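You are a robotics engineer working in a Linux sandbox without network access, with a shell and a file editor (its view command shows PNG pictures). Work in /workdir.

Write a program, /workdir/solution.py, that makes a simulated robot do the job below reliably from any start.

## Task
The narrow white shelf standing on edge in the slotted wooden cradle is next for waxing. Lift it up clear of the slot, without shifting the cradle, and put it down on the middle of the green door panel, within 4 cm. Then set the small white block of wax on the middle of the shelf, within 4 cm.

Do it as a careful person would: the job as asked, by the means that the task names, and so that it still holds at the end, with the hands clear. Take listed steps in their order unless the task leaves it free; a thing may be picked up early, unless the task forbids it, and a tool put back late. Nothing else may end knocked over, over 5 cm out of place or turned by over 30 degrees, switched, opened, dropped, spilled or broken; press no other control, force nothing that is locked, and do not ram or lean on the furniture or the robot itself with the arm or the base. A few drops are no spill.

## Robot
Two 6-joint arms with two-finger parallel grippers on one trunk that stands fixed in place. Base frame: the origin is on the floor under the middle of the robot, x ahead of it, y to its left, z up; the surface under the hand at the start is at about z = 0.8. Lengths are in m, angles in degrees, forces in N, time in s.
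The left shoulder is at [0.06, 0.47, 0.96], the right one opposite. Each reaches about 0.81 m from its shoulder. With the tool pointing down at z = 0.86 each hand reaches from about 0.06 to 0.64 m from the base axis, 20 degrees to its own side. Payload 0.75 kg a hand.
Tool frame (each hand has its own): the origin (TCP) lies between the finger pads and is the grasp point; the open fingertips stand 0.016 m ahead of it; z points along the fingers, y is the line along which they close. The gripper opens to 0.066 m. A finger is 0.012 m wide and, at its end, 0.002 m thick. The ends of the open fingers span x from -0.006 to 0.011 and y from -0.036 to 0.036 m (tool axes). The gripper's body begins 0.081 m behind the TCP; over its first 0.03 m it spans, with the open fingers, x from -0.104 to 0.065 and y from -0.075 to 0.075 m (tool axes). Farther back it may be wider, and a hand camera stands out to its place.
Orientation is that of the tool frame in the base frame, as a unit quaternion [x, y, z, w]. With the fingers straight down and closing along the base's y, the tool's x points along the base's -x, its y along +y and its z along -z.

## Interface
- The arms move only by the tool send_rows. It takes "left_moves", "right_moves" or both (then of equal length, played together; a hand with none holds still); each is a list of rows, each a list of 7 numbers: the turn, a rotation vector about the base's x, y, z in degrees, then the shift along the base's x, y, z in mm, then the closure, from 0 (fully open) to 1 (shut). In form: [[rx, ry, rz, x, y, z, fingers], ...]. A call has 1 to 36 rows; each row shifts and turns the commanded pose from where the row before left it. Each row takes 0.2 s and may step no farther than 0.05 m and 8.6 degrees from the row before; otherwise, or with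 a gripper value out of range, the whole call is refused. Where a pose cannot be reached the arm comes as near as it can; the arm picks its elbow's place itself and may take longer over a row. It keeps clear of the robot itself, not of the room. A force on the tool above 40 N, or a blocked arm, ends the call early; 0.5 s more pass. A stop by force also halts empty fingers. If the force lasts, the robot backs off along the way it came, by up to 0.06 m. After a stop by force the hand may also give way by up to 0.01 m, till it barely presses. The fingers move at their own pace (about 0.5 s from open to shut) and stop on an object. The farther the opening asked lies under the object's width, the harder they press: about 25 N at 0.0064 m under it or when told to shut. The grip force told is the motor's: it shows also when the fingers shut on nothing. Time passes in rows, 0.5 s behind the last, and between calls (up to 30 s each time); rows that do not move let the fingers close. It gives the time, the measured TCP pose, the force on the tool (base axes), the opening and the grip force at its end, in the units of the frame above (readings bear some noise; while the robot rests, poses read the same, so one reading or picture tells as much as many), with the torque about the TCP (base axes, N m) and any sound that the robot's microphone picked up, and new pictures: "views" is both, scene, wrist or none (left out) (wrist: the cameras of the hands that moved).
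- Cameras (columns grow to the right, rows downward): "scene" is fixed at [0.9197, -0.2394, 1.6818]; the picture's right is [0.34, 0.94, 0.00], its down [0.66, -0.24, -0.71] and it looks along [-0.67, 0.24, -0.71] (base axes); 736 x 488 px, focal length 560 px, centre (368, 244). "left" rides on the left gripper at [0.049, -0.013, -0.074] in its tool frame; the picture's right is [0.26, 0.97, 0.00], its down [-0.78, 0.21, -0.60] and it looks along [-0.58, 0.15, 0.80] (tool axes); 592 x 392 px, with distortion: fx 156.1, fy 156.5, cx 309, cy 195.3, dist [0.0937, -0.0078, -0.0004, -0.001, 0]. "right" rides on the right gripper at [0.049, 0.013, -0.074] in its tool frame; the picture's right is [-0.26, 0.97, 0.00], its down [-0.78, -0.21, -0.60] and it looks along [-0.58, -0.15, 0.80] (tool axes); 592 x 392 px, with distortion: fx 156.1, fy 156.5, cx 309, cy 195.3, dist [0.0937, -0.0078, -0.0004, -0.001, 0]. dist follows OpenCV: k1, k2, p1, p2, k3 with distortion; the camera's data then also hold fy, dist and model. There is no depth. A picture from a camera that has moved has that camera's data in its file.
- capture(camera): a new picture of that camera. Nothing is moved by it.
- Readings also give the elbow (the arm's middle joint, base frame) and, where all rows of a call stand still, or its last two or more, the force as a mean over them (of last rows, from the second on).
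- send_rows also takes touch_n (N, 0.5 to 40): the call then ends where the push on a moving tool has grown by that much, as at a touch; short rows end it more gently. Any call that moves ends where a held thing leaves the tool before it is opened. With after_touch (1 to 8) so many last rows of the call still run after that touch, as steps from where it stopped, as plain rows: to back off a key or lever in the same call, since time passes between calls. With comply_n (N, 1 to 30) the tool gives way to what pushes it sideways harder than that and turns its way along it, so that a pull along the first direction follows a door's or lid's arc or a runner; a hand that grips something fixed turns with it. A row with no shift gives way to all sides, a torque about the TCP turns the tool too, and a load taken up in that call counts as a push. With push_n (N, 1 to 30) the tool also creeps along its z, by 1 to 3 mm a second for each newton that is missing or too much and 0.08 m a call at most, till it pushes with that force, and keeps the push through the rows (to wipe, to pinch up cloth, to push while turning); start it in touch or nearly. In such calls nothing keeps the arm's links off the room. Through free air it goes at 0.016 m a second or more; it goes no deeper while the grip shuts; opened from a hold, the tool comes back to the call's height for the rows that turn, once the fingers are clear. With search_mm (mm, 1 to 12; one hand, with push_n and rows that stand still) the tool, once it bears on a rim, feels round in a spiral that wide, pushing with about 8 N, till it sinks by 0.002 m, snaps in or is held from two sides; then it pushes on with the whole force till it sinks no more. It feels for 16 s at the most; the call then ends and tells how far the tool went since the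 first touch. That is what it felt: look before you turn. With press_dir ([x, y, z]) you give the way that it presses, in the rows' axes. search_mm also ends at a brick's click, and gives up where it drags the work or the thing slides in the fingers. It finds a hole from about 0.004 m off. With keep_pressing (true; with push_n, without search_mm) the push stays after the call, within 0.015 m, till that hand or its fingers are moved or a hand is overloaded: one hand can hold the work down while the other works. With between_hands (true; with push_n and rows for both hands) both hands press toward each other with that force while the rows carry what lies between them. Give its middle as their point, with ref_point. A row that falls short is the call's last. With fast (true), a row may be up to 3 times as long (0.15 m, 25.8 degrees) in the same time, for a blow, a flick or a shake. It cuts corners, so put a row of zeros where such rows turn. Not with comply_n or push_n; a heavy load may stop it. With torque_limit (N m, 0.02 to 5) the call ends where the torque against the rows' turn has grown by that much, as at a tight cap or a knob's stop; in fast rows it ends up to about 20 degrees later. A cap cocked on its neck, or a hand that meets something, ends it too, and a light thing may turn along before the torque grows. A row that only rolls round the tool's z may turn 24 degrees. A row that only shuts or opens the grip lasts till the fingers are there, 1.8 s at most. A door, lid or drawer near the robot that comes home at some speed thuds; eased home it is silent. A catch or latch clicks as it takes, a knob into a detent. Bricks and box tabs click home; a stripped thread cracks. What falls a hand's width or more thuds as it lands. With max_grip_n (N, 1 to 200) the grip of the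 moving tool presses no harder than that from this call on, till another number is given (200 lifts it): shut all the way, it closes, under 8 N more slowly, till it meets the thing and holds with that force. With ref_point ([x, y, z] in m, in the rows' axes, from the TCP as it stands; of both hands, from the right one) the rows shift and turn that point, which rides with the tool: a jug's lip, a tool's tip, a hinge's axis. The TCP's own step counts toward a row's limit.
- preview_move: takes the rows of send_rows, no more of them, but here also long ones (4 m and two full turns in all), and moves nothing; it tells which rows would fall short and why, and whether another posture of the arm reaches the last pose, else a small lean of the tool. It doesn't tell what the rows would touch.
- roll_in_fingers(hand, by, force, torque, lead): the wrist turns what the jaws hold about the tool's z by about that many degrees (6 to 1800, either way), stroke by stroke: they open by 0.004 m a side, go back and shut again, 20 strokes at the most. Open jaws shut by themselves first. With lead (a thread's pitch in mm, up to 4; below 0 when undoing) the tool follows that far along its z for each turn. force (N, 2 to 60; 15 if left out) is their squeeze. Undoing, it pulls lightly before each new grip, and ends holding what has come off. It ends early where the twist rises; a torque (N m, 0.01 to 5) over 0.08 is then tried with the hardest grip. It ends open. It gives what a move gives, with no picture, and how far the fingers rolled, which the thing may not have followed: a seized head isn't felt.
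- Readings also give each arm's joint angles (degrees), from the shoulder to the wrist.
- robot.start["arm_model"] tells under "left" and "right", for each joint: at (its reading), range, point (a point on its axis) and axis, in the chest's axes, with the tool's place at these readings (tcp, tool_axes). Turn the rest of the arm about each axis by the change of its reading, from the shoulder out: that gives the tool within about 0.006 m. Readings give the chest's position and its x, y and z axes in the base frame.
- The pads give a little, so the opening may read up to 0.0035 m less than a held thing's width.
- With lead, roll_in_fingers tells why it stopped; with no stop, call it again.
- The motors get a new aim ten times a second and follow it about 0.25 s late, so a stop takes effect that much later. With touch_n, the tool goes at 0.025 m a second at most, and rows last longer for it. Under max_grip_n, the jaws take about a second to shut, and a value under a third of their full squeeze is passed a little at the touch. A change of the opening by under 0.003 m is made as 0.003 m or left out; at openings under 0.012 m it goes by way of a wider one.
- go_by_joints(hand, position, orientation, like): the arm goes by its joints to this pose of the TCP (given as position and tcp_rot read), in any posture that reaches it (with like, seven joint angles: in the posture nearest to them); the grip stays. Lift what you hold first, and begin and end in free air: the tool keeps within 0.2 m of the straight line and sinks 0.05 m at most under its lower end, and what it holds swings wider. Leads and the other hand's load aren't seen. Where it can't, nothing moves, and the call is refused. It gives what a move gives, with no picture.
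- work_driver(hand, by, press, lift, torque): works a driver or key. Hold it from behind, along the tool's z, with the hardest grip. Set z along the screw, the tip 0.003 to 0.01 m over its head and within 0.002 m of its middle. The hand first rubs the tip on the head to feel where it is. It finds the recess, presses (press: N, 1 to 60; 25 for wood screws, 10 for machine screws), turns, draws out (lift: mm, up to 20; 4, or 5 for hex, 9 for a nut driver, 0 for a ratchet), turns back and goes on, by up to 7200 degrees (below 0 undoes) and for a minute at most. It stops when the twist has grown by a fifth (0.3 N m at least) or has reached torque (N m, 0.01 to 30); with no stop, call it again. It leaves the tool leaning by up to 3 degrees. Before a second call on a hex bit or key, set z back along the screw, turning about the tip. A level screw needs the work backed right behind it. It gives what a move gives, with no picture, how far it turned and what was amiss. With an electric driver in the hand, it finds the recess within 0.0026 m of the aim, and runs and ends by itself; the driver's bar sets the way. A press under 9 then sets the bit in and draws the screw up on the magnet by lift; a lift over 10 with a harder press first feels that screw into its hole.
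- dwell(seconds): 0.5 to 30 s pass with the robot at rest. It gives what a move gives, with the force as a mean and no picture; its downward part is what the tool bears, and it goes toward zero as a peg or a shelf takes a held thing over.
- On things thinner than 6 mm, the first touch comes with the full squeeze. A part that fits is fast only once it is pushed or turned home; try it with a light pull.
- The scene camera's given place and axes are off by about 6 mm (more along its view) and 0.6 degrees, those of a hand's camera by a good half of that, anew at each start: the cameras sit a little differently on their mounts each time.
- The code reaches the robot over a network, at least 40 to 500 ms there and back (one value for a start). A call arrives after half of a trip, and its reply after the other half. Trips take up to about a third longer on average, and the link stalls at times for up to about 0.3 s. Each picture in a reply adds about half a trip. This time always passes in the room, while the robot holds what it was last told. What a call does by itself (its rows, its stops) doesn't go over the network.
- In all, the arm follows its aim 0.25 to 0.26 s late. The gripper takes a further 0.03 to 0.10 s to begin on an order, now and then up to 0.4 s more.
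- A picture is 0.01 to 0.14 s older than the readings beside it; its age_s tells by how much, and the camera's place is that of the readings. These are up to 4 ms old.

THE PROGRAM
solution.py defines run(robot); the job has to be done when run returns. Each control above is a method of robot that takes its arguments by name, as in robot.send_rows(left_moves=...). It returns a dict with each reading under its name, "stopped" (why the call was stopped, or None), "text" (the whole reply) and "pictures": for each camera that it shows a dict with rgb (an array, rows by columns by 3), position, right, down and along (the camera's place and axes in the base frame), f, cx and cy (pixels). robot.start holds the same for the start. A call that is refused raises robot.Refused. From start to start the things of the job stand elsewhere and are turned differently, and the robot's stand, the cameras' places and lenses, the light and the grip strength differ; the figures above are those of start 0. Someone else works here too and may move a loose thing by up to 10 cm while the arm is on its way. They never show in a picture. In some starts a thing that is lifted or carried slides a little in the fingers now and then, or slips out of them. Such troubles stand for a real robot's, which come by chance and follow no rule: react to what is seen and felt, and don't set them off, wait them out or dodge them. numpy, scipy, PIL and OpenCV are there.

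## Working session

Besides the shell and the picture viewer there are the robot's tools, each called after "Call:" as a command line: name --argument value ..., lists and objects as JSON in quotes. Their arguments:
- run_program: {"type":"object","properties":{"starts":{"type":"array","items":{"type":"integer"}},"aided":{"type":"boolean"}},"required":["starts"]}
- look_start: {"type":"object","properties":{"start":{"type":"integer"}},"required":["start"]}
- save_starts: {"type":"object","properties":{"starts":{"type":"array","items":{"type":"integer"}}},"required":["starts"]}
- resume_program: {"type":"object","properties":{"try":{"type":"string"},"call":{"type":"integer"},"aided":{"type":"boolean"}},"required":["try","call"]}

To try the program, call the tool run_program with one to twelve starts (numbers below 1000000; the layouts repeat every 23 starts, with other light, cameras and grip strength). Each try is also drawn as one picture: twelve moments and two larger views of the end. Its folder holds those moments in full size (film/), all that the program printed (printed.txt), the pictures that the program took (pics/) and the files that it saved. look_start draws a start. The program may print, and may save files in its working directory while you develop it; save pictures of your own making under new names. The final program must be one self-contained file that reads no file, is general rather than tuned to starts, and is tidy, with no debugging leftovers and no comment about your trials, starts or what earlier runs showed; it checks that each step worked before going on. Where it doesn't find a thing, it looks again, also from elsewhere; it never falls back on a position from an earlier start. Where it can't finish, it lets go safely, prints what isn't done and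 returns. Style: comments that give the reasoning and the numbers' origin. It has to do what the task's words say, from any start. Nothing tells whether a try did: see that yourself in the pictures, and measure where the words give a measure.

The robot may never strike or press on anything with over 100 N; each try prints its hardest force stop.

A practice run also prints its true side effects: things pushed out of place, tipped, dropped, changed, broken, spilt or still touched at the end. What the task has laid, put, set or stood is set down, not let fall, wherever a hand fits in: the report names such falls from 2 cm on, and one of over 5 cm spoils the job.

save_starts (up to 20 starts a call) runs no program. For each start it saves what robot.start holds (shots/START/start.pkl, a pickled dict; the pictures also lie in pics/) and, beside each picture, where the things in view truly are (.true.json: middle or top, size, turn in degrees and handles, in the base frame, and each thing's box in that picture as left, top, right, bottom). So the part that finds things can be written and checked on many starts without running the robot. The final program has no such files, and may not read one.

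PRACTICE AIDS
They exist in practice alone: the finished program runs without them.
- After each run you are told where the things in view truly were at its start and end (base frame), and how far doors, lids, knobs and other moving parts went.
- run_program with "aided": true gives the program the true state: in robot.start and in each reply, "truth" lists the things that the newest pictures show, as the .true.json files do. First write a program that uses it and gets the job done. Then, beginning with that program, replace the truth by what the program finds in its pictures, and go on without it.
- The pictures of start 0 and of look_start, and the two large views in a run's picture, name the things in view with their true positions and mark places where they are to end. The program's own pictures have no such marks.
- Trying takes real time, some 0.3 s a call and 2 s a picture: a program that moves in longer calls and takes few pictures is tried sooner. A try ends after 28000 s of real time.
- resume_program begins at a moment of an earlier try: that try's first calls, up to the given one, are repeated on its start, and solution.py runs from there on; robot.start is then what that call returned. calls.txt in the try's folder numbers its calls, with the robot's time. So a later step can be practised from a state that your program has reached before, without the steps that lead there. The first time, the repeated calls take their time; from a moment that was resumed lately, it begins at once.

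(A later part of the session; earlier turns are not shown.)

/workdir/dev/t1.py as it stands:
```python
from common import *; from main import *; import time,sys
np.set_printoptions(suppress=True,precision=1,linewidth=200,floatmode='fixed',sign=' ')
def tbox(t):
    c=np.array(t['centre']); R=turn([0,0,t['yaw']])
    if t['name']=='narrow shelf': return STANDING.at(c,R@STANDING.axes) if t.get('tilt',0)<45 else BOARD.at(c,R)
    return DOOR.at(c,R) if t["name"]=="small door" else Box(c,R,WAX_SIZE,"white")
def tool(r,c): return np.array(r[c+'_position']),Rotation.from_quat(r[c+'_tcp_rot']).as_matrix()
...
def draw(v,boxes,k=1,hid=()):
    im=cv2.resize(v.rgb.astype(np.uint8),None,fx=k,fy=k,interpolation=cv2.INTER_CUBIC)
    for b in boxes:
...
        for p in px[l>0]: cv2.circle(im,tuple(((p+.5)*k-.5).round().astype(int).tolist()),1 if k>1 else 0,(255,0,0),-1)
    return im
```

```bash
cd /workdir && sed -n 420,760p dev/main.py
```

```text
SHOULDER = {"left": np.array([0.06, 0.47, 0.96]), "right": np.array([0.06, -0.47, 0.96])}
# From the arm model: the links, and the wrist's distance behind the TCP. The arm is straight at
# 0.606 m from shoulder to wrist; REACH leaves room for corrections.
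UPPER_ARM, FOREARM, HAND, REACH = 0.306, 0.3, 0.2, 0.58
OPENING = 0.066
# On the way down the joints' friction alone reads as up to 9 N upward; more is a thing beneath.
BEARING = 11.0
# Points on the outside of the open gripper (tool axes): fingers, body and wrist.
HULL = np.array([[x, side * y, z] for side in (-1, 1) for xs, y, z in [
    ((-0.006, 0.011), 0.036, 0.016), ((-0.01, 0.012), 0.046, -0.008), ((-0.015, 0.014), 0.056, -0.032),
    ((-0.02, 0.016), 0.066, -0.056), ((-0.03, 0.02), 0.075, -0.081), ((-0.104, 0.065), 0.04, -0.081),
    ((-0.104, 0.065), 0.075, -0.111), ((-0.05, 0.05), 0.05, -0.2)] for x in xs])


class Unfinished(Exception):
    """The job can't go on."""


def posture_cost(name, position, axes):
    """0 for an easy pose; 1 for each centimetre out of reach and for each 10 degrees of awkward wrist."""
    arm = position - HAND * axes[:, 2] - SHOULDER[name]
    span = np.linalg.norm(arm)
    # The elbow is up, so the forearm dips below the line from shoulder to wrist.
    dip = np.arccos(min(1.0, (FOREARM ** 2 + span ** 2 - UPPER_ARM ** 2) / (2 * FOREARM * span)))
    forearm = turn(bearing(arm) * UP) @ turn([0, np.degrees(np.arccos(arm[2] / span) + dip), 0])
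    x, y, z = (forearm.T @ axes).T
    bend = np.degrees(np.arccos(np.clip(z[2], -1, 1)))
    roll = max(abs(bearing(z)), abs(bearing([-x[2], y[2]])))
    # The wrist's two rolls end at 175 degrees, and with a straight wrist they spin for the smallest turn.
    return max(0.0, span - REACH) / 0.01 + max(0.0, 20 - bend) / 10 + max(0.0, roll - 145) / 10


def clearance(position, axes, obstacles):
    return min(box.distance(position + HULL @ axes.T).min() for box in obstacles)


def pointing(direction, tilt):
    """Tool axes with the fingers tilted from straight down toward a compass direction, closing
    across it, and the camera behind them."""
    return turn(direction * UP) @ turn([0, 180 - tilt, 0])


def link(start, end):
    """A box round one of the arm's links."""
    along = (end - start) / np.linalg.norm(end - start)
    side = heading(bearing(along) + 90)
    return Box((start + end) / 2, np.column_stack([along, side, np.cross(along, side)]), [FOREARM + 0.06, 0.07, 0.07])


class Hand:
    """One arm. Poses are true ones, as far as its drift is known."""

    def __init__(self, robot, name):
        self.robot, self.name = robot, name
        self.closure = 0.0
        self.forget_drift()
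        self.read(robot.start)

    def forget_drift(self):
        """The drift holds only near the posture where it was seen."""
        self.drift = Drift(4, 3.5)

    def read(self, reply):
        self.told = np.array(reply[self.name + "_position"]), Rotation.from_quat(reply[self.name + "_tcp_rot"]).as_matrix()
        self.elbow = np.array(reply[self.name + "_elbow"])
        self.width = reply[self.name + "_width"]
        self.upthrust = reply[self.name + "_contact_force"][2]
        self.stopped = reply["stopped"]

    @property
    def pose(self):
        return self.told[0] + self.drift.shift, self.drift.twist @ self.told[1]

    @property
    def bulk(self):
        """Boxes round the fingers, the gripper's body, the housing that stands out from it, and the two links."""
        position, axes = self.told
        return [Box(position + axes @ [0, 0, -0.035], axes, [0.04, self.width + 0.04, 0.11]),
                Box(position + axes @ [0.01, 0, -0.15], axes, [0.11, 0.14, 0.15]),
                Box(position + axes @ [-0.085, 0, -0.125], axes, [0.09, 0.07, 0.09]),
                link(position - HAND * axes[:, 2], self.elbow), link(self.elbow, SHOULDER[self.name])]

    def send(self, rows, **options):
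        for first in range(0, len(rows), 36):
            part = [[float(value) for value in row] for row in rows[first:first + 36]]
            self.read(self.robot.send_rows(**{self.name + "_moves": part}, **options))
            if self.stopped:
                break

    def follow(self, poses, pace, **options):
        """Goes through the poses in straight lines at pace m a row; a degree counts as 5 mm."""
        rows, (here, facing) = [], self.pose
        for position, axes in poses:
            shift, twist = position - here, self.drift.twist.T @ rotvec(axes @ facing.T)
            count = int(max(np.linalg.norm(shift), 0.005 * np.linalg.norm(twist)) / pace) + 1
            rows += [[*twist / count, *shift * 1000 / count, self.closure]] * count
            here, facing = position, axes
        self.send(rows, **options)

    def miss(self, position, axes):
        """How far the hand is from a pose; a degree counts as 2 mm, as at the foot of a held shelf."""
        here, facing = self.pose
        return max(np.linalg.norm(position - here), 0.002 * np.linalg.norm(rotvec(axes @ facing.T)))

    def move(self, position, axes, pace=0.03, within=0.01, tries=4):
        """The soft joints leave the hand up to 3 cm short, so what is missing is sent again."""
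        for _ in range(tries):
            self.follow([(position, axes)], pace)
            if self.stopped or self.miss(position, axes) < within:
                break
        return self.miss(position, axes)

    def creep(self, position, axes, stride, within=0.003, slack=0.02):
        """Goes along a straight line near things. A joint that has to turn back starts some degrees late,
        which would swing the hand by centimetres; so each short step is aimed anew from where the hand is.
        In the last slack of the way it also ends where the hand bears on something."""
        start = self.pose[0]
        length = np.linalg.norm(position - start) + 1e-9
        way, done = (position - start) / length, 0.0
        for _ in range(int(1.5 * length / stride) + 6):
            self.follow([(start + min(done + stride, length) * way, axes)], 0.008)
            before, done = done, (self.pose[0] - start) @ way
            bears = self.upthrust > BEARING and done - before < stride / 2 and length - done < slack
            if self.stopped or bears or self.miss(position, axes) < within:
                break
        return self.miss(position, axes)

    def travel(self, position, axes):
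        """A long move through free air. Friction alone can stop it by force, so it is tried twice."""
        self.forget_drift()
        if self.move(position, axes) > 0.03 and self.move(position, axes) > 0.03:
            raise Unfinished(f"the {self.name} arm did not get to its place ({self.stopped or 'out of reach'})")

    def grip(self, width, rows=1):
        """Takes the fingers to this width (0: shut with full force), the more slowly the more rows."""
        start = 1 - self.width / OPENING if width > 0 else 1.0
        self.closure = 1 - width / OPENING
        steps = np.linspace(np.clip(start, 0, 1), self.closure, rows + 1)[1:]
        self.send([[0] * 6 + [closure] for closure in steps])

    def holds(self, width):
        """The pads give, so the opening reads up to 3.5 mm under the thing's width."""
        return self.closure == 1 and width - 0.006 < self.width < width + 0.004

    def look(self, screens=()):
        return View(self.robot.capture(camera=self.name)["pictures"][self.name], self.drift, screens, self.told)


# ---------------------------------------------------------------- plans

# The shelf is taken by its faces at the middle of its upper edge, DEPTH down. The hand leans
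# LEAN along the shelf, which brings the wrist nearer to the shoulder when the shelf is laid.
DEPTH, LEAN = 0.025, 25
SHELF_GRIP = np.array([0, BOARD.size[1] / 2 - DEPTH, 0]), turn([0, 0, -LEAN]) @ turn([90, 0, 0])
# The shelf's foot is set on the door with the shelf SLOPE from level: as flat as the gripper's
# body allows. The lower finger then lets its raised edge down.
# As that finger opens it takes the shelf SKID ahead with it.
SLOPE, SKID = 35, 0.02


def carried(box, grip):
    """The pose of a hand that has the box in this grip (its pose in the box's axes)."""
    return box.centre + box.axes @ grip[0], box.axes @ grip[1]


def held(box, grip, pose):
    """The box in this grip of a hand at this pose."""
    axes = pose[1] @ grip[1].T
    return box.at(pose[0] - axes @ grip[0], axes)


def grip_of(box, pose):
    return box.axes.T @ (pose[0] - box.centre), box.axes.T @ pose[1]


class Laying:
    """One way to lay the shelf on the door. Its foot points along ahead; side is +1 or -1 as the
    hand leans to the left or the right of that."""

    def __init__(self, door, direction, side):
        self.direction, self.side = direction, side
        self.ahead = heading(direction)
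        along = heading(direction + 90 * side)
        # Where it ends: on the middle, unless a corner would then come near the plate.
        self.flat = BOARD.at(door.centre + UP * (door.size[2] + BOARD.size[2]) / 2, turn((direction + 90) * UP))
        self.offset = np.clip(PLATE.centre[0] + PLATE.extent[0] + 0.02 - self.flat.centre[0] + self.flat.extent[0], 0, 0.015)
        self.flat.centre[0] += self.offset
        # Where it is let go: turned up about the far lower edge.
        foot = self.flat.centre + self.ahead * BOARD.size[1] / 2 - UP * BOARD.size[2] / 2
        raise_it = turn(SLOPE * np.cross(UP, self.ahead))
        axes = np.column_stack([along, -self.ahead, np.cross(along, -self.ahead)])
        self.sloped = BOARD.at(foot + raise_it @ (self.flat.centre - foot) - SKID * self.ahead, raise_it @ axes)

    def way_out(self, position, grip=SHELF_GRIP):
        """From where the fingers open: down till the lower one is just over the door, then back.
        Where the shelf has slid outward in the fingers, they start from higher up."""
        slid = max(0.0, grip[0][1] - SHELF_GRIP[0][1])
        low = position - (0.01 + slid * np.sin(np.radians(SLOPE))) * UP
        return low, low - 0.05 * self.ahead + 0.004 * UP

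    def cost(self, door, obstacles):
        position, axes = carried(self.sloped, SHELF_GRIP)
        stations = [position + 0.05 * UP, position, *self.way_out(position)]
        room = min(clearance(station, axes, obstacles) for station in stations)
        on_plate = max(0.0, PLATE.centre[0] + PLATE.extent[0] + 0.015 - self.flat.centre[0] + self.flat.extent[0])
        return (max(posture_cost("left", station, axes) for station in stations) + max(0.0, 0.015 - room) / 0.01
                + on_plate / 0.005 + self.offset / 0.03 + abs(wrap(self.flat.yaw - door.yaw, 180)) / 30)


def plan_laying(door, obstacles):
    """The shelf goes in line with the door, or as nearly as the left arm can. Its foot points away
    from the shoulder, and the hand turns by less than a half turn from where it takes the shelf."""
    away = bearing(door.centre - SHOULDER["left"])
    directions = door.yaw + 90 + np.arange(0, 360, 5)
    ways = [Laying(door, direction, side) for direction in directions if abs(wrap(direction - away)) < 80
            for side in (1, -1) if abs(wrap(direction + 90 * side - 90)) < 115]
    return min(ways, key=lambda way: way.cost(door, obstacles))


def wax_grip_point(wax):
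    """Level with its top if it lies flat, which leaves the fingertips 8 mm over the ground."""
    return wax.centre + UP * (max(0.024, wax.size[2] - 0.01) - wax.size[2] / 2)


def outward(name, position, tilt):
    """The easiest tool axes with this tilt: pointing away from the shoulder."""
    return pointing(bearing(position - SHOULDER[name]), tilt)


def plan_wax(wax, goal, obstacles):
    """The hand, the direction and tilt of its fingers, and whether it reaches over the goal too.
    The same tilt serves to take and to set down, so that the wax stays level."""
    position, over_goal = wax_grip_point(wax), goal + 0.085 * UP
    plans = []
    for name, quarter, tilt in itertools.product(SHOULDER, range(4), range(0, 45, 5)):
        direction = wax.yaw + 90 * quarter
        swivel = abs(wrap(direction - bearing(position - SHOULDER[name])))
        if swivel > 120:
            continue
        axes = pointing(direction, tilt)
        taking = max(posture_cost(name, position + lift * UP, axes) for lift in (0, 0.06))
        setting = posture_cost(name, over_goal, outward(name, goal, tilt))
        reaches = setting < 0.5
        cramped = max(0.0, 0.015 - clearance(position, axes, obstacles)) / 0.003
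        # Across its narrow side the fingers have 13 mm to spare, across the wide one 8 mm.
        cost = 2 * taking + cramped + (setting if reaches else 3) + tilt / 40 + 0.5 * (quarter % 2) + swivel / 200
        plans.append((cost, name, direction, tilt, reaches))
    return min(plans)[1:]


# ---------------------------------------------------------------- the job

# Where the hands wait, out of the scene camera's way, and places from which they overlook the table.
REST = {"left": np.array([0.3, 0.46, 1.1]), "right": np.array([0.34, -0.44, 1.1])}
OVERLOOK = [("left", np.array([0.36, 0.25, 1.1])), ("right", np.array([0.3, -0.15, 1.1])),
            ("left", np.array([0.2, 0.1, 1.1]))]
# The task allows 4 cm. What is measured as more than CENTRED off is put right, which leaves room
# for the error of the measurement and for a shift when the wax is set down.
ALLOWED, CENTRED = 0.04, 0.027
HELD = [12, 12, 12, 4, 4, 4]   # spread of a held shelf: the hand's drift, and sliding in the fingers


class Job:
    def __init__(self, robot):
        self.robot = robot
        self.hands = {name: Hand(robot, name) for name in SHOULDER}
        self.left, self.right = self.hands.values()
        self.scene_drift = Drift(6, 0.6)
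        self.watching = False   # whether the right hand is at its lookout over the door
        self.door = None
        self.cradle = []
        self.shelf = None       # once it lies on the door
        self.wax = None         # as last seen, while it is not in a hand

    # ---- looking

    def scene(self, reply=None):
        reply = reply or self.robot.capture(camera="scene")
        return View(reply["pictures"]["scene"], self.scene_drift, [PLATE, *self.left.bulk, *self.right.bulk])

    def views(self):
        return [self.scene(), self.right.look(self.left.bulk)] if self.watching else [self.scene()]

    def go(self, hand, position, axes):
        self.watching &= hand is not self.right
        hand.travel(position, axes)

    def rest(self, hand):
        self.go(hand, REST[hand.name], pointing(0, 0))

    def watch(self):
        """Gives fresh views of the door. The right hand looks from beside and above, clear of its own
        fingers and of the shelf's way; on arriving, it learns its drift from the door and what is on it."""
        if self.watching:
            return self.views()
        position = self.door.centre + [0.05, -0.22, 0.27]
        z = self.door.centre - [0.03, 0, 0] - position
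        y = np.cross(z, [-1, 0, 0])
        axes = np.column_stack([np.cross(y, z), y, z])
        self.right.travel(position, axes / np.linalg.norm(axes, axis=0))
        self.watching = True
        views = self.views()
        boards = [track(views[:1], self.shelf)] if self.shelf else []
        door = track(views[:1], self.door, boards)
        spreads = [FIXED if self.scene_drift.settled else ON_TABLE] + [ON_TABLE] * len(boards)
        self.door = fit(views, [door, *boards], spreads, WIDE)[0]
        note("watch", self.door, [likeness([v], self.door, boards) for v in views], self.scene_drift.value, self.right.drift.value)
        for view in views:
            view.drift.settle()
        return views

    def locate(self, name, finder, views):
        """Gives what finder finds in the views. Failing that, it looks again with the hands out of
        the way, and then from above with each of them."""
        found = finder(views)
        if not found:
            for hand in self.hands.values():
                self.rest(hand)
            found = finder(self.views())
        for side, position in OVERLOOK:
            if not found:
                hand = self.hands[side]
                self.go(hand, position, pointing(0, 0) @ turn([0, 15, 0]))
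                found = finder([hand.look()])
                self.rest(hand)
        if not found:
            raise Unfinished(f"the {name} can't be found")
        return found

    @staticmethod
    def find_door(views):
        door, score = find(views, DOOR, BENCH, 0.015, np.arange(0, 180, 6))
        note("door", door, score)
        return door if score > 0.4 else None

    @staticmethod
    def find_standing_shelf(views):
        # Its faces take on the colour of the wood round them, so only about half its edges show.
        shelf, score = find(views, STANDING, BENCH, 0.01, np.arange(0, 180, 4))
        note("shelf", shelf, score)
        return shelf if score > 0.33 else None
```

```bash
cd /workdir && sed -n '760,$p' dev/main.py; cat dev/tail.py dev/build.sh dev/replay.py dev/summ.py
```

```text
        return shelf if score > 0.33 else None

    def find_lying_shelf(self, views):
        board = BOARD.at(self.door.centre + UP * (self.door.size[2] + BOARD.size[2]) / 2)
        shelf, score = find(views, board, around(self.door.centre, 0.13), 0.012, np.arange(0, 180, 5))
        note("flat", shelf, score)
        return shelf if score > 0.5 else None

    # ---- the shelf

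    def take_shelf(self, shelf):
        """Lines the left hand up with the shelf and grips it. The light cradle would follow any
        error, so the hand looks three times on its way down, and all looks are fitted together."""
        hand = self.left
        position, axes = carried(shelf, SHELF_GRIP)
        # From straight above and behind its near end, the strip shows in full against the wood.
        hand.travel(position + 0.13 * UP + 0.15 * shelf.axes[:, 0], axes)
        if track([self.scene()], shelf) is not shelf:
            return False
        # Along the shelf this look tells little, so the search goes across it.
        window = around(shelf.centre, np.abs(shelf.axes[:2]) @ [0.01, 0, 0.05])
        views = [hand.look()]
        shelf, score = find(views, shelf, window, 0.004, np.arange(-10, 11, 2), cradle_of(shelf))
        note("wrist shelf", shelf, score)
        if score < 0.25:
            return False
        shelf, = fit(views, [shelf], [ON_TABLE], WIDE[2:], cradle_of(shelf))
        for height, least in ((0.06, 0.4), (0.012, 0.2)):   # close by, the hand's shadow dims the strip
            position, axes = carried(shelf, SHELF_GRIP)
            miss = hand.move(position + height * UP, axes, 0.02, 0.003, 6)
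            views.append(hand.look())
            shelf, = fit(views, [shelf], [ON_TABLE], WIDE[1:], cradle_of(shelf))
            score = likeness(views[-1:], shelf, cradle_of(shelf))
            note("near shelf", shelf, score, miss, hand.drift.value)
            if miss > 0.008 or score < least:
                return False
        self.cradle = cradle_of(shelf)
        miss = hand.move(*carried(shelf, SHELF_GRIP), 0.01, 0.0012, 6)
        note("at shelf", miss)
        if miss > 0.005:
            return False
        hand.grip(0)
        return hand.holds(BOARD.size[2])

    def lift_shelf(self):
        """Draws the shelf straight up out of the slot, which is 42 mm deep, and then higher."""
        hand = self.left
        position, axes = hand.pose
        miss = hand.creep(position + 0.06 * UP, axes, 0.007, 0.006)
        note("lift", miss)
        if not hand.holds(BOARD.size[2]):
            return False
        if miss > 0.015:
            raise Unfinished("the shelf is stuck in its slot")
        hand.move(position + 0.12 * UP, axes, 0.015, 0.015)
        return hand.holds(BOARD.size[2])

    def carry_shelf(self, way, grip):
        """Takes the shelf to 7 cm over the door. It turns about the vertical and about its length
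        alone, so that neither end dips."""
        hand = self.left
        hand.forget_drift()
        for _ in range(3):   # friction alone can stop a long move by force
            start, facing = hand.pose
            end, axes = carried(way.sloped, grip)
            end = end + 0.07 * UP
            swing = wrap(way.sloped.yaw - held(BOARD, grip, hand.pose).yaw) * UP
            roll = rotvec(turn(-swing) @ axes @ facing.T)
            hand.follow([(start + s * (end - start), turn(s * swing) @ turn(s * roll) @ facing)
                         for s in (0.25, 0.5, 0.75, 1)], 0.02)
            if not hand.holds(BOARD.size[2]):
                return False
            if hand.miss(end, axes) < 0.02:
                break
        if hand.miss(end, axes) > 0.04:
            raise Unfinished("the left arm did not get the shelf over the door panel")
        return True

    def lower_shelf(self):
        """Carries the held shelf to the door and lays it down. Twice on the way down it measures
        where the shelf hangs, which takes in the hand's drift and any sliding in the fingers."""
        hand, grip = self.left, SHELF_GRIP
        way, heights = None, []
        for _ in range(8):
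            if not heights:
                way, heights = plan_laying(self.door, [PLATE, *self.cradle]), [0.02, -0.003]
                if not self.carry_shelf(way, grip):
                    return False
            views = self.views()
            board, = fit(views, [held(BOARD, grip, hand.pose)], [HELD], WIDE[1:])
            score = likeness(views, board)
            if score > 0.4:
                grip = grip_of(board, hand.pose)
            door, self.door = self.door, track(views, self.door, [board])
            note("held", self.door, board, score, likeness(views, self.door, [board]), grip[0] * 1000, rotvec(grip[1] @ SHELF_GRIP[1].T))
            if apart(door.centre, self.door.centre) > 0.015:
                heights = []
                continue
            way = Laying(self.door, way.direction, way.side)
            position, axes = carried(way.sloped, grip)
            miss = hand.creep(position + heights.pop(0) * UP, axes, 0.015, 0.004)
            note("lower", miss)
            if not hand.holds(BOARD.size[2]):
                return False
            if not heights:
                break
        else:
            raise Unfinished("the door panel does not stay in one place")
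        # Opened slowly, the lower finger stays under the shelf and lets it down gently.
        hand.grip(OPENING, rows=12)
        position, axes = hand.pose
        low, out = way.way_out(position, grip)
        hand.creep(low, axes, 0.01, 0.004)
        hand.creep(out, axes, 0.012, 0.004, 0)
        hand.move(out + 0.14 * UP, axes, within=0.03)
        self.rest(hand)
        return True

    def back_off(self, hand):
        """Opens the fingers, draws them back the way they point, and goes up and away."""
        if hand.closure:
            hand.grip(OPENING)
        position, axes = hand.pose
        position = position - 0.04 * axes[:, 2] + 0.01 * UP
        hand.creep(position, axes, 0.02, 0.015)
        hand.move(position + 0.07 * UP, axes, within=0.03)
        self.rest(hand)

    def lay_shelf(self):
        views = self.watch()
        for _ in range(5):
            shelf = self.locate("shelf", self.find_standing_shelf, views)
            if not self.watching:
                self.watch()
            if self.take_shelf(shelf) and self.lift_shelf() and self.lower_shelf():
                return
            self.back_off(self.left)
            views = self.watch()
            # A shelf that slipped out is back in its slot, or lies on the door.
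            if self.find_lying_shelf(views):
                return
        raise Unfinished("the shelf could not be carried to the door panel")

    def measure_shelf(self):
        """Finds the shelf lying on the door, and the door under it. Gives the views."""
        views = self.watch()
        self.shelf = self.locate("shelf on the door panel", self.find_lying_shelf, views)
        self.door = track(views, self.door, [self.shelf])
        note("measured", self.door, self.shelf, apart(self.door.centre, self.shelf.centre), likeness(views, self.door, [self.shelf]))
        return views

    def draw_shelf(self):
        """Presses two fingertips on the shelf and draws it toward the door's middle. Their rubber
        holds better than the board does on the door."""
        spot = self.shelf.centre + UP * (BOARD.size[2] / 2 + 0.016)
        shift = (Laying(self.door, self.shelf.yaw - 90, 1).flat.centre - self.shelf.centre) * [1, 1, 0]
        _, name, tilt = min((max(posture_cost(name, spot + step, outward(name, spot, tilt)) for step in (0.05 * UP, shift))
                             + tilt / 40, name, tilt) for name in SHOULDER for tilt in range(0, 45, 5))
        hand, axes = self.hands[name], outward(name, spot, tilt)
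        self.go(hand, spot + 0.06 * UP, axes)
        hand.creep(spot - 0.003 * UP, axes, 0.012)
        goal = hand.pose[0] + shift
        for _ in range(4):
            hand.follow([(np.array([*goal[:2], hand.pose[0][2]]), axes)], 0.005, push_n=8)
            note("draw", name, (hand.pose[0] - goal) * 1000, hand.upthrust, hand.stopped)
            if hand.stopped or apart(hand.pose[0], goal) < 0.004:
                break
        hand.creep(hand.pose[0] + 0.015 * UP, axes, 0.007, 0.006)
        self.back_off(hand)

    # ---- the wax

    def find_wax(self, views):
        """The wax on the shelf, else on the door or the table. Once dropped it may lie on any side."""
        shelf, door = self.shelf, self.door
        fit(views, [shelf], [FIXED], WIDE)
        for view in views:
            view.mark_plain(shelf)
        # The hands reach 0.64 m from the base; the white pots stand beyond that.
        grounds = [(shelf.top, "plain", 0.2, lambda c: shelf.covers(c, -0.01)),
                   (TABLE_Z, "white", 0.45, lambda c: ~door.covers(c, 0.01) & ~shelf.covers(c, 0.015) & (np.hypot(*c.T[:2]) < 0.64)),
                   (door.top, "white", 0.45, lambda c: door.covers(c, 0.01) & ~shelf.covers(c, 0.015))]
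        for height, colour, least, allowed in grounds:
            found = []
            for order, handicap in (([0, 1, 2], 0), ([0, 2, 1], 0.08), ([1, 2, 0], 0.08)):
                box = Box([0, 0, height + WAX_SIZE[order[2]] / 2], LEVEL, WAX_SIZE[order], colour)
                wax, score = find(views, box, BENCH, 0.006, np.arange(0, 180, 15), [shelf, *self.cradle[:1]], allowed)
                found.append((score - handicap, wax))
            note("wax", colour, found)
            score, wax = max(found, key=lambda pair: pair[0])
            if score > least:
                return wax
        return None

    def take_wax(self, hand, wax, direction, tilt):
        """Nears the wax along the fingers, where the camera keeps it in view, and grips it. Gives how high
        the hand reads over the wax's foot, or None where the wax is no longer there or slips out."""
        swivel, views = direction - wax.yaw, []

        def grip_pose(back):
            axes = pointing(wax.yaw + swivel, tilt)
            return wax_grip_point(wax) - back * axes[:, 2], axes

        # How far back the hand looks, how far off the wax may then be, and the least likeness.
        for back, leeway, least in ((0.11, 0.04, 0.4), (0.06, 0.02, 0.4), (0.03, 0.012, 0.25)):
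            if not views:
                self.go(hand, *grip_pose(back))
            elif hand.creep(*grip_pose(back), 0.025, 0.004, 0) > 0.012:
                return None
            views.append(hand.look())
            if wax.colour == "plain":
                fit(views, [self.shelf], [FIXED], WIDE[1:])
                views[-1].mark_plain(self.shelf)
                least *= 0.6
            seen, score = find(views[-1:], wax, around(wax.centre, leeway), leeway / 10, np.arange(-20, 21, 5), self.cradle)
            note("wrist wax", back, seen, score)
            if score < least:
                return None
            wax, = fit(views, [seen], [ON_TABLE], WIDE[2:], self.cradle)
            note("   fitted", wax, likeness(views[-1:], wax), hand.drift.value)
        miss = hand.creep(*grip_pose(0), 0.012)
        note("at wax", miss)
        if miss > 0.01:
            return None
        hand.grip(0)
        width = wax.size[0 if abs(wrap(swivel, 180)) > 45 else 1] + 0.002
        if not hand.holds(width):
            return None
        self.wax, (position, axes) = None, hand.pose
        height = hand.told[0][2] - wax.top + wax.size[2]
        hand.creep(position + 0.02 * UP, axes, 0.01, 0.008)
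        hand.move(position + 0.11 * UP, axes, 0.02, 0.02)
        return height if hand.holds(width) else None

    @staticmethod
    def set_down_wax(hand, position, tilt):
        """position is the TCP's. The fingers open only when the wax stands."""
        axes, width = outward(hand.name, position, tilt), hand.width
        hand.travel(position + 0.085 * UP, axes)
        for height, stride in ((0.025, 0.025), (-0.002, 0.01)):
            if hand.holds(width):
                miss = hand.creep(position + height * UP, axes, stride, 0.004)
                note("set", miss, hand.upthrust)
        if hand.holds(width) and miss > 0.02:
            raise Unfinished("the wax could not be lowered to its place")

    def handover_place(self, hand, wax, tilt, obstacles):
        """A free place on the table for the other hand to take the wax from: as near to the shelf as
        this hand gets, and between the wax and the door, where the table is known to be."""
        places = [np.array([x, y, TABLE_Z]) for x in np.linspace(wax.centre[0], self.door.centre[0], 5)
                  for y in np.linspace(wax.centre[1], self.door.centre[1], 30)]
        for place in sorted(places, key=lambda p: apart(p, self.shelf.centre)):
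            axes = outward(hand.name, place, tilt)
            if (min(box.distance(place) for box in obstacles) > 0.06 and clearance(place + 0.024 * UP, axes, obstacles) > 0.015
                    and posture_cost(hand.name, place + 0.085 * UP, axes) < 0.5):
                return place
        raise Unfinished("neither arm reaches both the wax and the shelf")

    def move_wax(self):
        wax, goal = self.wax, np.array([*self.shelf.centre[:2], self.shelf.top])
        obstacles = [PLATE, *self.cradle] + [box for box in (self.door, self.shelf) if box.top > wax.top - wax.size[2] + 0.005]
        name, direction, tilt, reaches = plan_wax(wax, goal, obstacles)
        note("plan", name, direction, tilt, reaches)
        hand = self.hands[name]
        if not reaches:
            goal = self.handover_place(hand, wax, tilt, obstacles)
        height = self.take_wax(hand, wax, direction, tilt)
        if height is not None:
            self.set_down_wax(hand, goal + height * UP, tilt)
        self.back_off(hand)

    # ---- the whole

    def shelf_within(self, distance):
        return self.shelf is not None and apart(self.shelf.centre, self.door.centre) < distance

    def wax_within(self, distance):
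        return self.wax is not None and self.wax.colour == "plain" and apart(self.wax.centre, self.shelf.centre) < distance

    def do(self):
        self.door = self.locate("door panel", self.find_door, [self.scene(self.robot.start)])
        self.lay_shelf()
        views = self.measure_shelf()
        for _ in range(4):
            if not self.shelf_within(CENTRED):
                self.draw_shelf()
                views = self.measure_shelf()
        for tries_left in reversed(range(8)):
            self.wax = self.locate("wax", self.find_wax, views)
            if self.wax_within(CENTRED) or not tries_left:
                break
            self.move_wax()
            views = self.measure_shelf()

    def let_go(self):
        """Lowers what a hand still holds till it bears on something, opens slowly and clears away."""
        for hand in self.hands.values():
            position, axes = hand.pose
            if hand.closure and hand.width > 0.008:
                hand.creep(np.array([*position[:2], TABLE_Z + 0.02]), axes, 0.008, slack=1.0)
                hand.grip(OPENING, rows=12)
            if hand.pose[0][2] < REST[hand.name][2] - 0.06:
                self.back_off(hand)


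def note(*things):
    pass


def run(robot):
    job = Job(robot)
    for step in (job.do, job.let_go):
        try:
            step()
        except (Unfinished, robot.Refused) as reason:
            print(f"Stopped: {reason}.")
    if not job.shelf_within(ALLOWED):
        print("Not done: the shelf is not on the middle of the door panel.")
    if not job.wax_within(ALLOWED):
        print("Not done: the wax is not on the middle of the shelf.")


# ======== development harness
import pickle, sys, time, traceback
_out = []
TRACE = ()
def _fmt(x):
    if isinstance(x, Box):
        tilt = np.degrees(np.arcsin(np.clip(x.axes[2, :2], -1, 1)))
        return "<%.3f %.3f %.3f y%.1f t%.1f,%.1f>" % (*x.centre, x.yaw, *tilt)
    if isinstance(x, np.ndarray): return "[" + " ".join("%.1f" % v for v in x.ravel()) + "]"
    if isinstance(x, (float, np.floating)): return "%.4g" % x
    if isinstance(x, (list, tuple)): return "(" + ", ".join(map(_fmt, x)) + ")"
    return str(x)
def note(*things):
    _out.append(" ".join(map(_fmt, things)))
class _Proxy:
    def __init__(s, robot):
        s.r = robot; s.start = robot.start; s.Refused = robot.Refused; s.log = [("start", robot.start)]; s.n = 0; s.th = {}
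    def _call(s, name, kw):
        f = sys._getframe(2); names = []
        while f and len(names) < 12: names.append(f.f_code.co_name); f = f.f_back
        tag = next((n for n in names if n not in ("send", "follow", "move", "travel", "grip", "look", "views", "creep", "scene", "go")), "")
        if name == "send_rows" and tag in TRACE: kw["views"] = "scene"
        r = getattr(s.r, name)(**kw); s.n += 1; s.log.append((tag, dict(r, call=kw)))
        if r.get("stopped"): note("  !! STOP", s.n, tag, r["stopped"])
        if r.get("pictures") and "truth" in r:
            new = {t["name"]: (*t["centre"], t.get("yaw"), t.get("tilt")) for t in r["truth"] if t["name"] in ("narrow shelf", "small door", "wax block", "edging cradle") and "centre" in t}
            ch = {k: v for k, v in new.items() if s.th.get(k) != v}; s.th.update(new)
            if ch: _out.append("      T%d %s" % (s.n, " ".join("%s%s" % (k.split()[k != "wax block"], list(v)) for k, v in ch.items())))
        if name == "send_rows":
            h = "left" if "left_moves" in kw else "right"
            _out.append("        #%d %s %s t%.0f p%s w%.4f F%s" % (s.n, tag, h, r["t"], r[h + "_position"], r[h + "_width"], r[h + "_contact_force"]))
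        return r
    def __getattr__(s, name): return lambda **kw: s._call(name, kw)
_run = run
def run(robot):
    p = _Proxy(robot)
    try: _run(p)
    except Exception:
        note(traceback.format_exc()); print("EXCEPTION")
    finally:
        open("my.txt", "w").write("\n".join(_out) + "\n"); pickle.dump(p.log, open("log.pkl", "wb"))
cd /workdir/dev; cat main.py tail.py > ../solution.py; python3 -c "import ast;ast.parse(open('/workdir/solution.py').read())"
# replays a logged run up to a call, so that Job can be driven offline while its calls match the log
from t1 import *
import main
class Done(Exception): pass
class Fake:
    Refused=KeyError
    def __init__(s,run): s.log=pickle.load(open(f'/workdir/runs/{run}/log.pkl','rb')); s.start=s.log[0][1]
def state(run,tag,nth=0,cam='scene'):
    """Job with the hands as they were at the nth picture of this tag; gives job, views, truth."""
    r=Fake(run); J=Job(r); th={}; k=0
    for i,(t,x) in enumerate(r.log):
        for q in x.get('truth',[]): th[q['name']]=q
        if 'call' in x and 'left_position' in x:
            for h in J.hands.values():
                if h.name+'_moves' in x['call']: h.read(x)
        if t==tag and cam in x.get('pictures',{}) and 'left_position' not in x:
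            if k==nth:
                V=[J.scene(x)] if cam=='scene' else [View(x['pictures'][cam],J.hands[cam].drift,(),J.hands[cam].told)]
                y=r.log[i+1][1] if i+1<len(r.log) else {}
                if cam=='scene' and 'right' in y.get('pictures',{}) and 'left_position' not in y:
                    V.append(View(y['pictures']['right'],J.right.drift,J.left.bulk,J.right.told))
                    for q in y.get('truth',[]): th[q['name']]=q
                return J,V,th
            k+=1
    return None,None,None
import sys,re,glob,os,pickle,numpy as np
for run in sys.argv[1:]:
    L=open(run+'/my.txt').read().split('\n'); o=[]
    for l in L:
        t=re.sub(r'<[^>]*>','',l).split()
        if not t: continue
        f=lambda x:'%.2f'%float(x.strip('(),'))
        if t[0]=='door': o.append('D'+f(t[1]))
        elif t[0]=='watch': o.append('W'+f(t[1])+'/'+f(t[2]))
        elif t[0]=='shelf': o.append('S'+f(t[-1]))
        elif t[:2]==['wrist','shelf']: o.append('s'+f(t[-1]))
        elif t[:2]==['near','shelf']: o.append('n'+f(t[2]))
        elif t[0]=='held': o.append('H'+f(t[1])+'/'+f(t[2])+'/y'+t[4])
        elif t[0]=='flat': o.append('F'+f(t[-1]))
        elif t[0]=='measured': o.append('M%.0f/'%(float(t[1])*1000)+f(t[2]))
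        elif t[0]=='wax': o.append('X'+t[1][0]+'/'.join(f(x) for x in re.findall(r'\((-?[\d.e-]+),',l)))
        elif t[:2]==['wrist','wax']: o.append('w'+f(t[-1]))
        elif t[0]=='plan': o.append('['+t[1][0]+t[3]+']')
        elif t[0]=='!!': o.append('STOP')
        elif t[0]=='draw': o.append('DRAW')
        elif t[0]=='Traceback': o.append('EXC')
    fz=max((float(m.group(1)),l.split()[0]+l.split()[1]) for l in L for m in [re.search(r'F\[.*, (.*)\]',l)] if m)
    print(os.path.basename(run),' '.join(o),'Fz',fz,open(run+'/printed.txt').read().strip())
```

```bash
cd /workdir && ls runs | tail -30; python3 dev/summ.py runs/009* ; cat dev/common.py dev/t1.py; cat dev/t5.py
```

```text
004_start1
004_start4
005_start0
005_start12
005_start13
005_start18
005_start19
005_start2
005_start3
005_start6
006_start18
006_start2
007_start1
007_start13
007_start21
007_start3
008_start21
008_start3
009_start0
009_start10
009_start12
009_start14
009_start15
009_start18
009_start22
009_start4
009_start5
009_start6
009_start7
009_start9
009_start0 D0.93 W0.91/0.92 S0.52 s0.75 n0.82 n0.77 H0.88/0.88/y42.8 H0.87/0.79/y42.4 F0.89 M6/0.77 Xp0.00/-0.08/-0.08 Xw0.77/0.54/0.31 [l10] w0.84 w0.82 w0.80 F0.89 M6/0.77 Xp0.51/0.31/0.27 Fz (8.3, '#59take_wax') 
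009_start10 D0.81 W0.88/0.94 S0.57 s0.61 n0.85 n0.67 H0.89/0.87/y33.8 H0.89/0.75/y34.3 F0.87 M9/0.81 Xp0.00/-0.08/-0.08 Xw0.83/0.58/0.29 [l20] w0.61 w0.71 w0.10 F0.88 M9/0.82 Xp0.00/-0.08/-0.08 Xw0.84/0.60/0.30 [l20] w0.59 w0.66 w0.58 F0.88 M9/0.81 Xp0.59/0.39/0.29 Fz (9.6, '#82take_wax') 
009_start12 D0.89 W0.92/0.90 S0.64 s0.62 n0.89 n0.54 H0.89/0.90/y46.0 H0.87/0.82/y45.0 F0.88 M7/0.80 Xp0.00/-0.08/-0.08 Xw0.79/0.39/0.38 [l20] w0.58 w0.63 w0.63 F0.87 M7/0.80 Xp0.54/0.32/0.34 Fz (11.6, '#78set_down_wax') 
009_start14 D0.67 W0.91/0.93 S0.62 s0.67 n0.86 n0.70 H0.79/0.87/y52.5 H0.90/0.78/y57.1 F0.89 M5/0.79 Xp0.00/-0.08/-0.08 Xw0.81/0.48/0.50 [r5] w0.75 w0.77 w0.72 W0.76/0.76 F0.90 M5/0.80 Xp0.46/0.37/0.32 Fz (15.2, '#81set_down_wax') 
009_start15 D0.86 W0.88/0.92 S0.46 s0.67 n0.82 n0.39 H0.67/0.87/y20.0 H0.75/0.79/y22.4 F0.84 M8/0.72 Xp0.00/-0.08/-0.08 Xw0.82/0.39/0.45 [l40] w0.78 w0.74 w0.65 F0.84 M8/0.71 Xp0.58/0.31/0.25 Fz (7.5, '#86rest') 
009_start18 D0.88 W0.92/0.93 S0.46 s0.58 n0.83 n0.49 H0.85/0.91/y31.1 H0.85/0.74/y31.2 F0.73 M6/0.71 Xp0.00/-0.08/-0.08 Xw0.81/0.43/0.49 [l40] w0.57 w0.32 F0.73 M6/0.70 Xp0.00/-0.08/-0.08 Xw0.81/0.43/0.50 [l40] w0.57 w0.47 w0.42 F0.72 M7/0.70 Xp0.45/0.21/0.13 Fz (8.0, '#98rest') 
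009_start22 D0.93 W0.94/0.91 S0.48 s0.58 n0.88 n0.54 H0.91/0.91/y37.2 H0.86/0.77/y38.1 F0.84 M10/0.81 Xp0.00/-0.08/-0.08 Xw0.79/0.52/0.34 [r10] w0.78 w0.77 w0.72 W0.76/0.82 F0.86 M10/0.80 Xp0.53/0.37/0.24 Fz (12.7, '#77set_down_wax') 
009_start4 D0.80 W0.83/0.94 S0.49 s0.54 n0.86 n0.43 H0.85/0.82/y18.5 H0.77/0.67/y19.5 F0.83 M5/0.73 Xp0.00/-0.08/-0.08 Xw0.76/0.38/0.32 [l30] w0.76 w0.72 w0.46 F0.85 M6/0.74 Xp0.67/0.39/0.33 Fz (14.3, '#81set_down_wax') 
009_start5 D0.83 W0.94/0.94 S0.56 s0.65 n0.77 n0.62 H0.83/0.94/y35.7 H0.82/0.88/y34.5 F0.82 M1/0.75 Xp0.00/-0.08/-0.08 Xw0.79/0.49/0.40 [r20] w0.65 w0.08 W0.71/0.78 F0.82 M1/0.77 Xp0.00/-0.08/-0.08 Xw0.76/0.43/0.31 [r0] w0.62 w0.76 w0.75 W0.71/0.77 F0.84 M1/0.77 Xp0.51/0.31/0.16 Fz (13.3, '#53lower_shelf') 
009_start6 D0.69 W0.50/0.93 S0.50 s0.70 n0.89 n0.49 H0.66/0.71/y29.1 H0.75/0.69/y34.0 F0.78 M6/0.72 Xp0.05/-0.02/-0.04 Xw0.50/0.28/0.23 [r0] w0.13 W0.38/0.87 F0.79 M6/0.73 Xp0.05/-0.02/-0.03 Xw0.41/0.28/0.26 Xw0.25/0.21/0.17 Xp0.00/-0.08/-0.08 Xw0.13/0.28/0.28 Xw0.19/0.13/0.08 Xp0.00/-0.08/-0.08 Xw0.45/0.23/0.21 [l25] w0.13 W0.36/0.87 F0.78 M6/0.73 Xp0.06/-0.02/-0.02 Xw0.48/0.30/0.31 [r0] w0.13 W0.36/0.87 F0.78 M6/0.73 Xp0.07/-0.02/-0.03 Xw0.42/0.28/0.30 Xw0.31/0.21/0.16 Xp0.00/-0.08/-0.08 Xw0.11/0.28/0.27 Xw0.00/-0.08/-0.08 Xp0.00/-0.08/-0.08 Xw0.43/0.19/0.24 Xw0.00/-0.08/-0.08 Xp0.08/-0.03/-0.04 Xw0.44/0.32/0.28 Xw0.23/0.09/0.13 Xp0.00/-0.08/-0.08 Xw0.71/0.47/0.48 [l25] w0.71 w0.72 w0.69 W0.38/0.86 F0.79 M5/0.73 Xp0.58/0.42/0.36 Fz (12.6, '#136set_down_wax') 
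009_start7 D0.88 W0.88/0.92 S0.56 s0.67 n0.79 n0.39 H0.77/0.90/y36.8 H0.70/0.80/y36.8 F0.87 M3/0.88 Xp0.00/-0.08/-0.08 Xw0.77/0.49/0.37 [r30] w0.69 w0.72 w0.72 W0.84/0.87 F0.90 M3/0.88 Xp0.44/0.35/0.31 Fz (14.6, '#81set_down_wax') 
009_start9 D0.94 W0.94/0.92 S0.53 s0.59 n0.78 n0.79 H0.89/0.87/y36.9 H0.91/0.88/y40.7 F0.90 M7/0.85 Xp0.00/-0.08/-0.08 Xw0.83/0.57/0.43 [l5] w0.82 w0.84 w0.82 F0.90 M8/0.84 Xp0.53/0.34/0.28 Fz (16.2, '#78set_down_wax') 
import json,pickle,numpy as np,cv2
def load(i):
    s=pickle.load(open(f'/workdir/shots/{i}/start.pkl','rb'))
    th={}
    for c in ('scene','left','right'):
        for t in json.load(open(f'/workdir/shots/{i}/pics/000_{c}.true.json'))['things']: th.setdefault(t['name'],t)
    return s,th
def ray(p,u,v):
    d=p['along']+p['right']*(u-p['cx'])/p['f']+p['down']*(v-p['cy'])/p['f']
    return p['position'],d/np.linalg.norm(d)
def tri(obs):
    A=np.zeros((3,3));b=np.zeros(3)
    for i,u,v in obs:
        o,d=ray(load(i)[0]['pictures']['scene'],u,v)
        M=np.eye(3)-np.outer(d,d);A+=M;b+=M@o
    return np.linalg.solve(A,b)
def logpics(run):
    log=pickle.load(open(f'/workdir/runs/{run}/log.pkl','rb'))
    out=[];th={};last=None
    for tag,r in log:
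        for t in r.get('truth',[]): th[t['name']]=t
        if 'left_position' in r: last=r
        for c,p in r.get('pictures',{}).items(): out.append((tag,c,p,dict(th),last))
    return out
def montage(ims,path,cols=3,labels=None):
    h=max(i.shape[0] for i in ims);w=max(i.shape[1] for i in ims)
    M=np.zeros((h*((len(ims)+cols-1)//cols),w*cols,3),np.uint8)
    for k,i in enumerate(ims):
        i=np.ascontiguousarray(i).copy()
        if i.ndim==2: i=np.dstack([i]*3)
        if labels: cv2.putText(i,str(labels[k]),(4,16),0,.55,(255,0,0),2)
        M[k//cols*h:k//cols*h+i.shape[0],k%cols*w:k%cols*w+i.shape[1]]=i
    cv2.imwrite(path,M[...,::-1])
from common import *; from main import *; import time,sys
np.set_printoptions(suppress=True,precision=1,linewidth=200,floatmode='fixed',sign=' ')
def tbox(t):
    c=np.array(t['centre']); R=turn([0,0,t['yaw']])
    if t['name']=='narrow shelf': return STANDING.at(c,R@STANDING.axes) if t.get('tilt',0)<45 else BOARD.at(c,R)
    return DOOR.at(c,R) if t["name"]=="small door" else Box(c,R,WAX_SIZE,"white")
def tool(r,c): return np.array(r[c+'_position']),Rotation.from_quat(r[c+'_tcp_rot']).as_matrix()
def wview(p,r,c,d): return View(p,d,(),None if c=='scene' else tool(r,c))
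def draw(v,boxes,k=1,hid=()):
    im=cv2.resize(v.rgb.astype(np.uint8),None,fx=k,fy=k,interpolation=cv2.INTER_CUBIC)
    for b in boxes:
        px,n,l,rim,_=v.outline(b.centre,b.axes,b.edge_points(.005),hid)
        for p in px[l>0]: cv2.circle(im,tuple(((p+.5)*k-.5).round().astype(int).tolist()),1 if k>1 else 0,(255,0,0),-1)
    return im
from t1 import *
import re
ims=[];lb=[]
for run in sys.argv[3:]:
    L=logpics(run)
    for t,c,p,th,r in L:
        if re.search(sys.argv[1],t+' '+c): ims.append(p['rgb']); lb.append(f'{run} {t} {c} {r["t"]:.0f}')
n=int(sys.argv[2]); print(len(ims))
montage(ims[:n],'/tmp/a.png',3,lb[:n])
```

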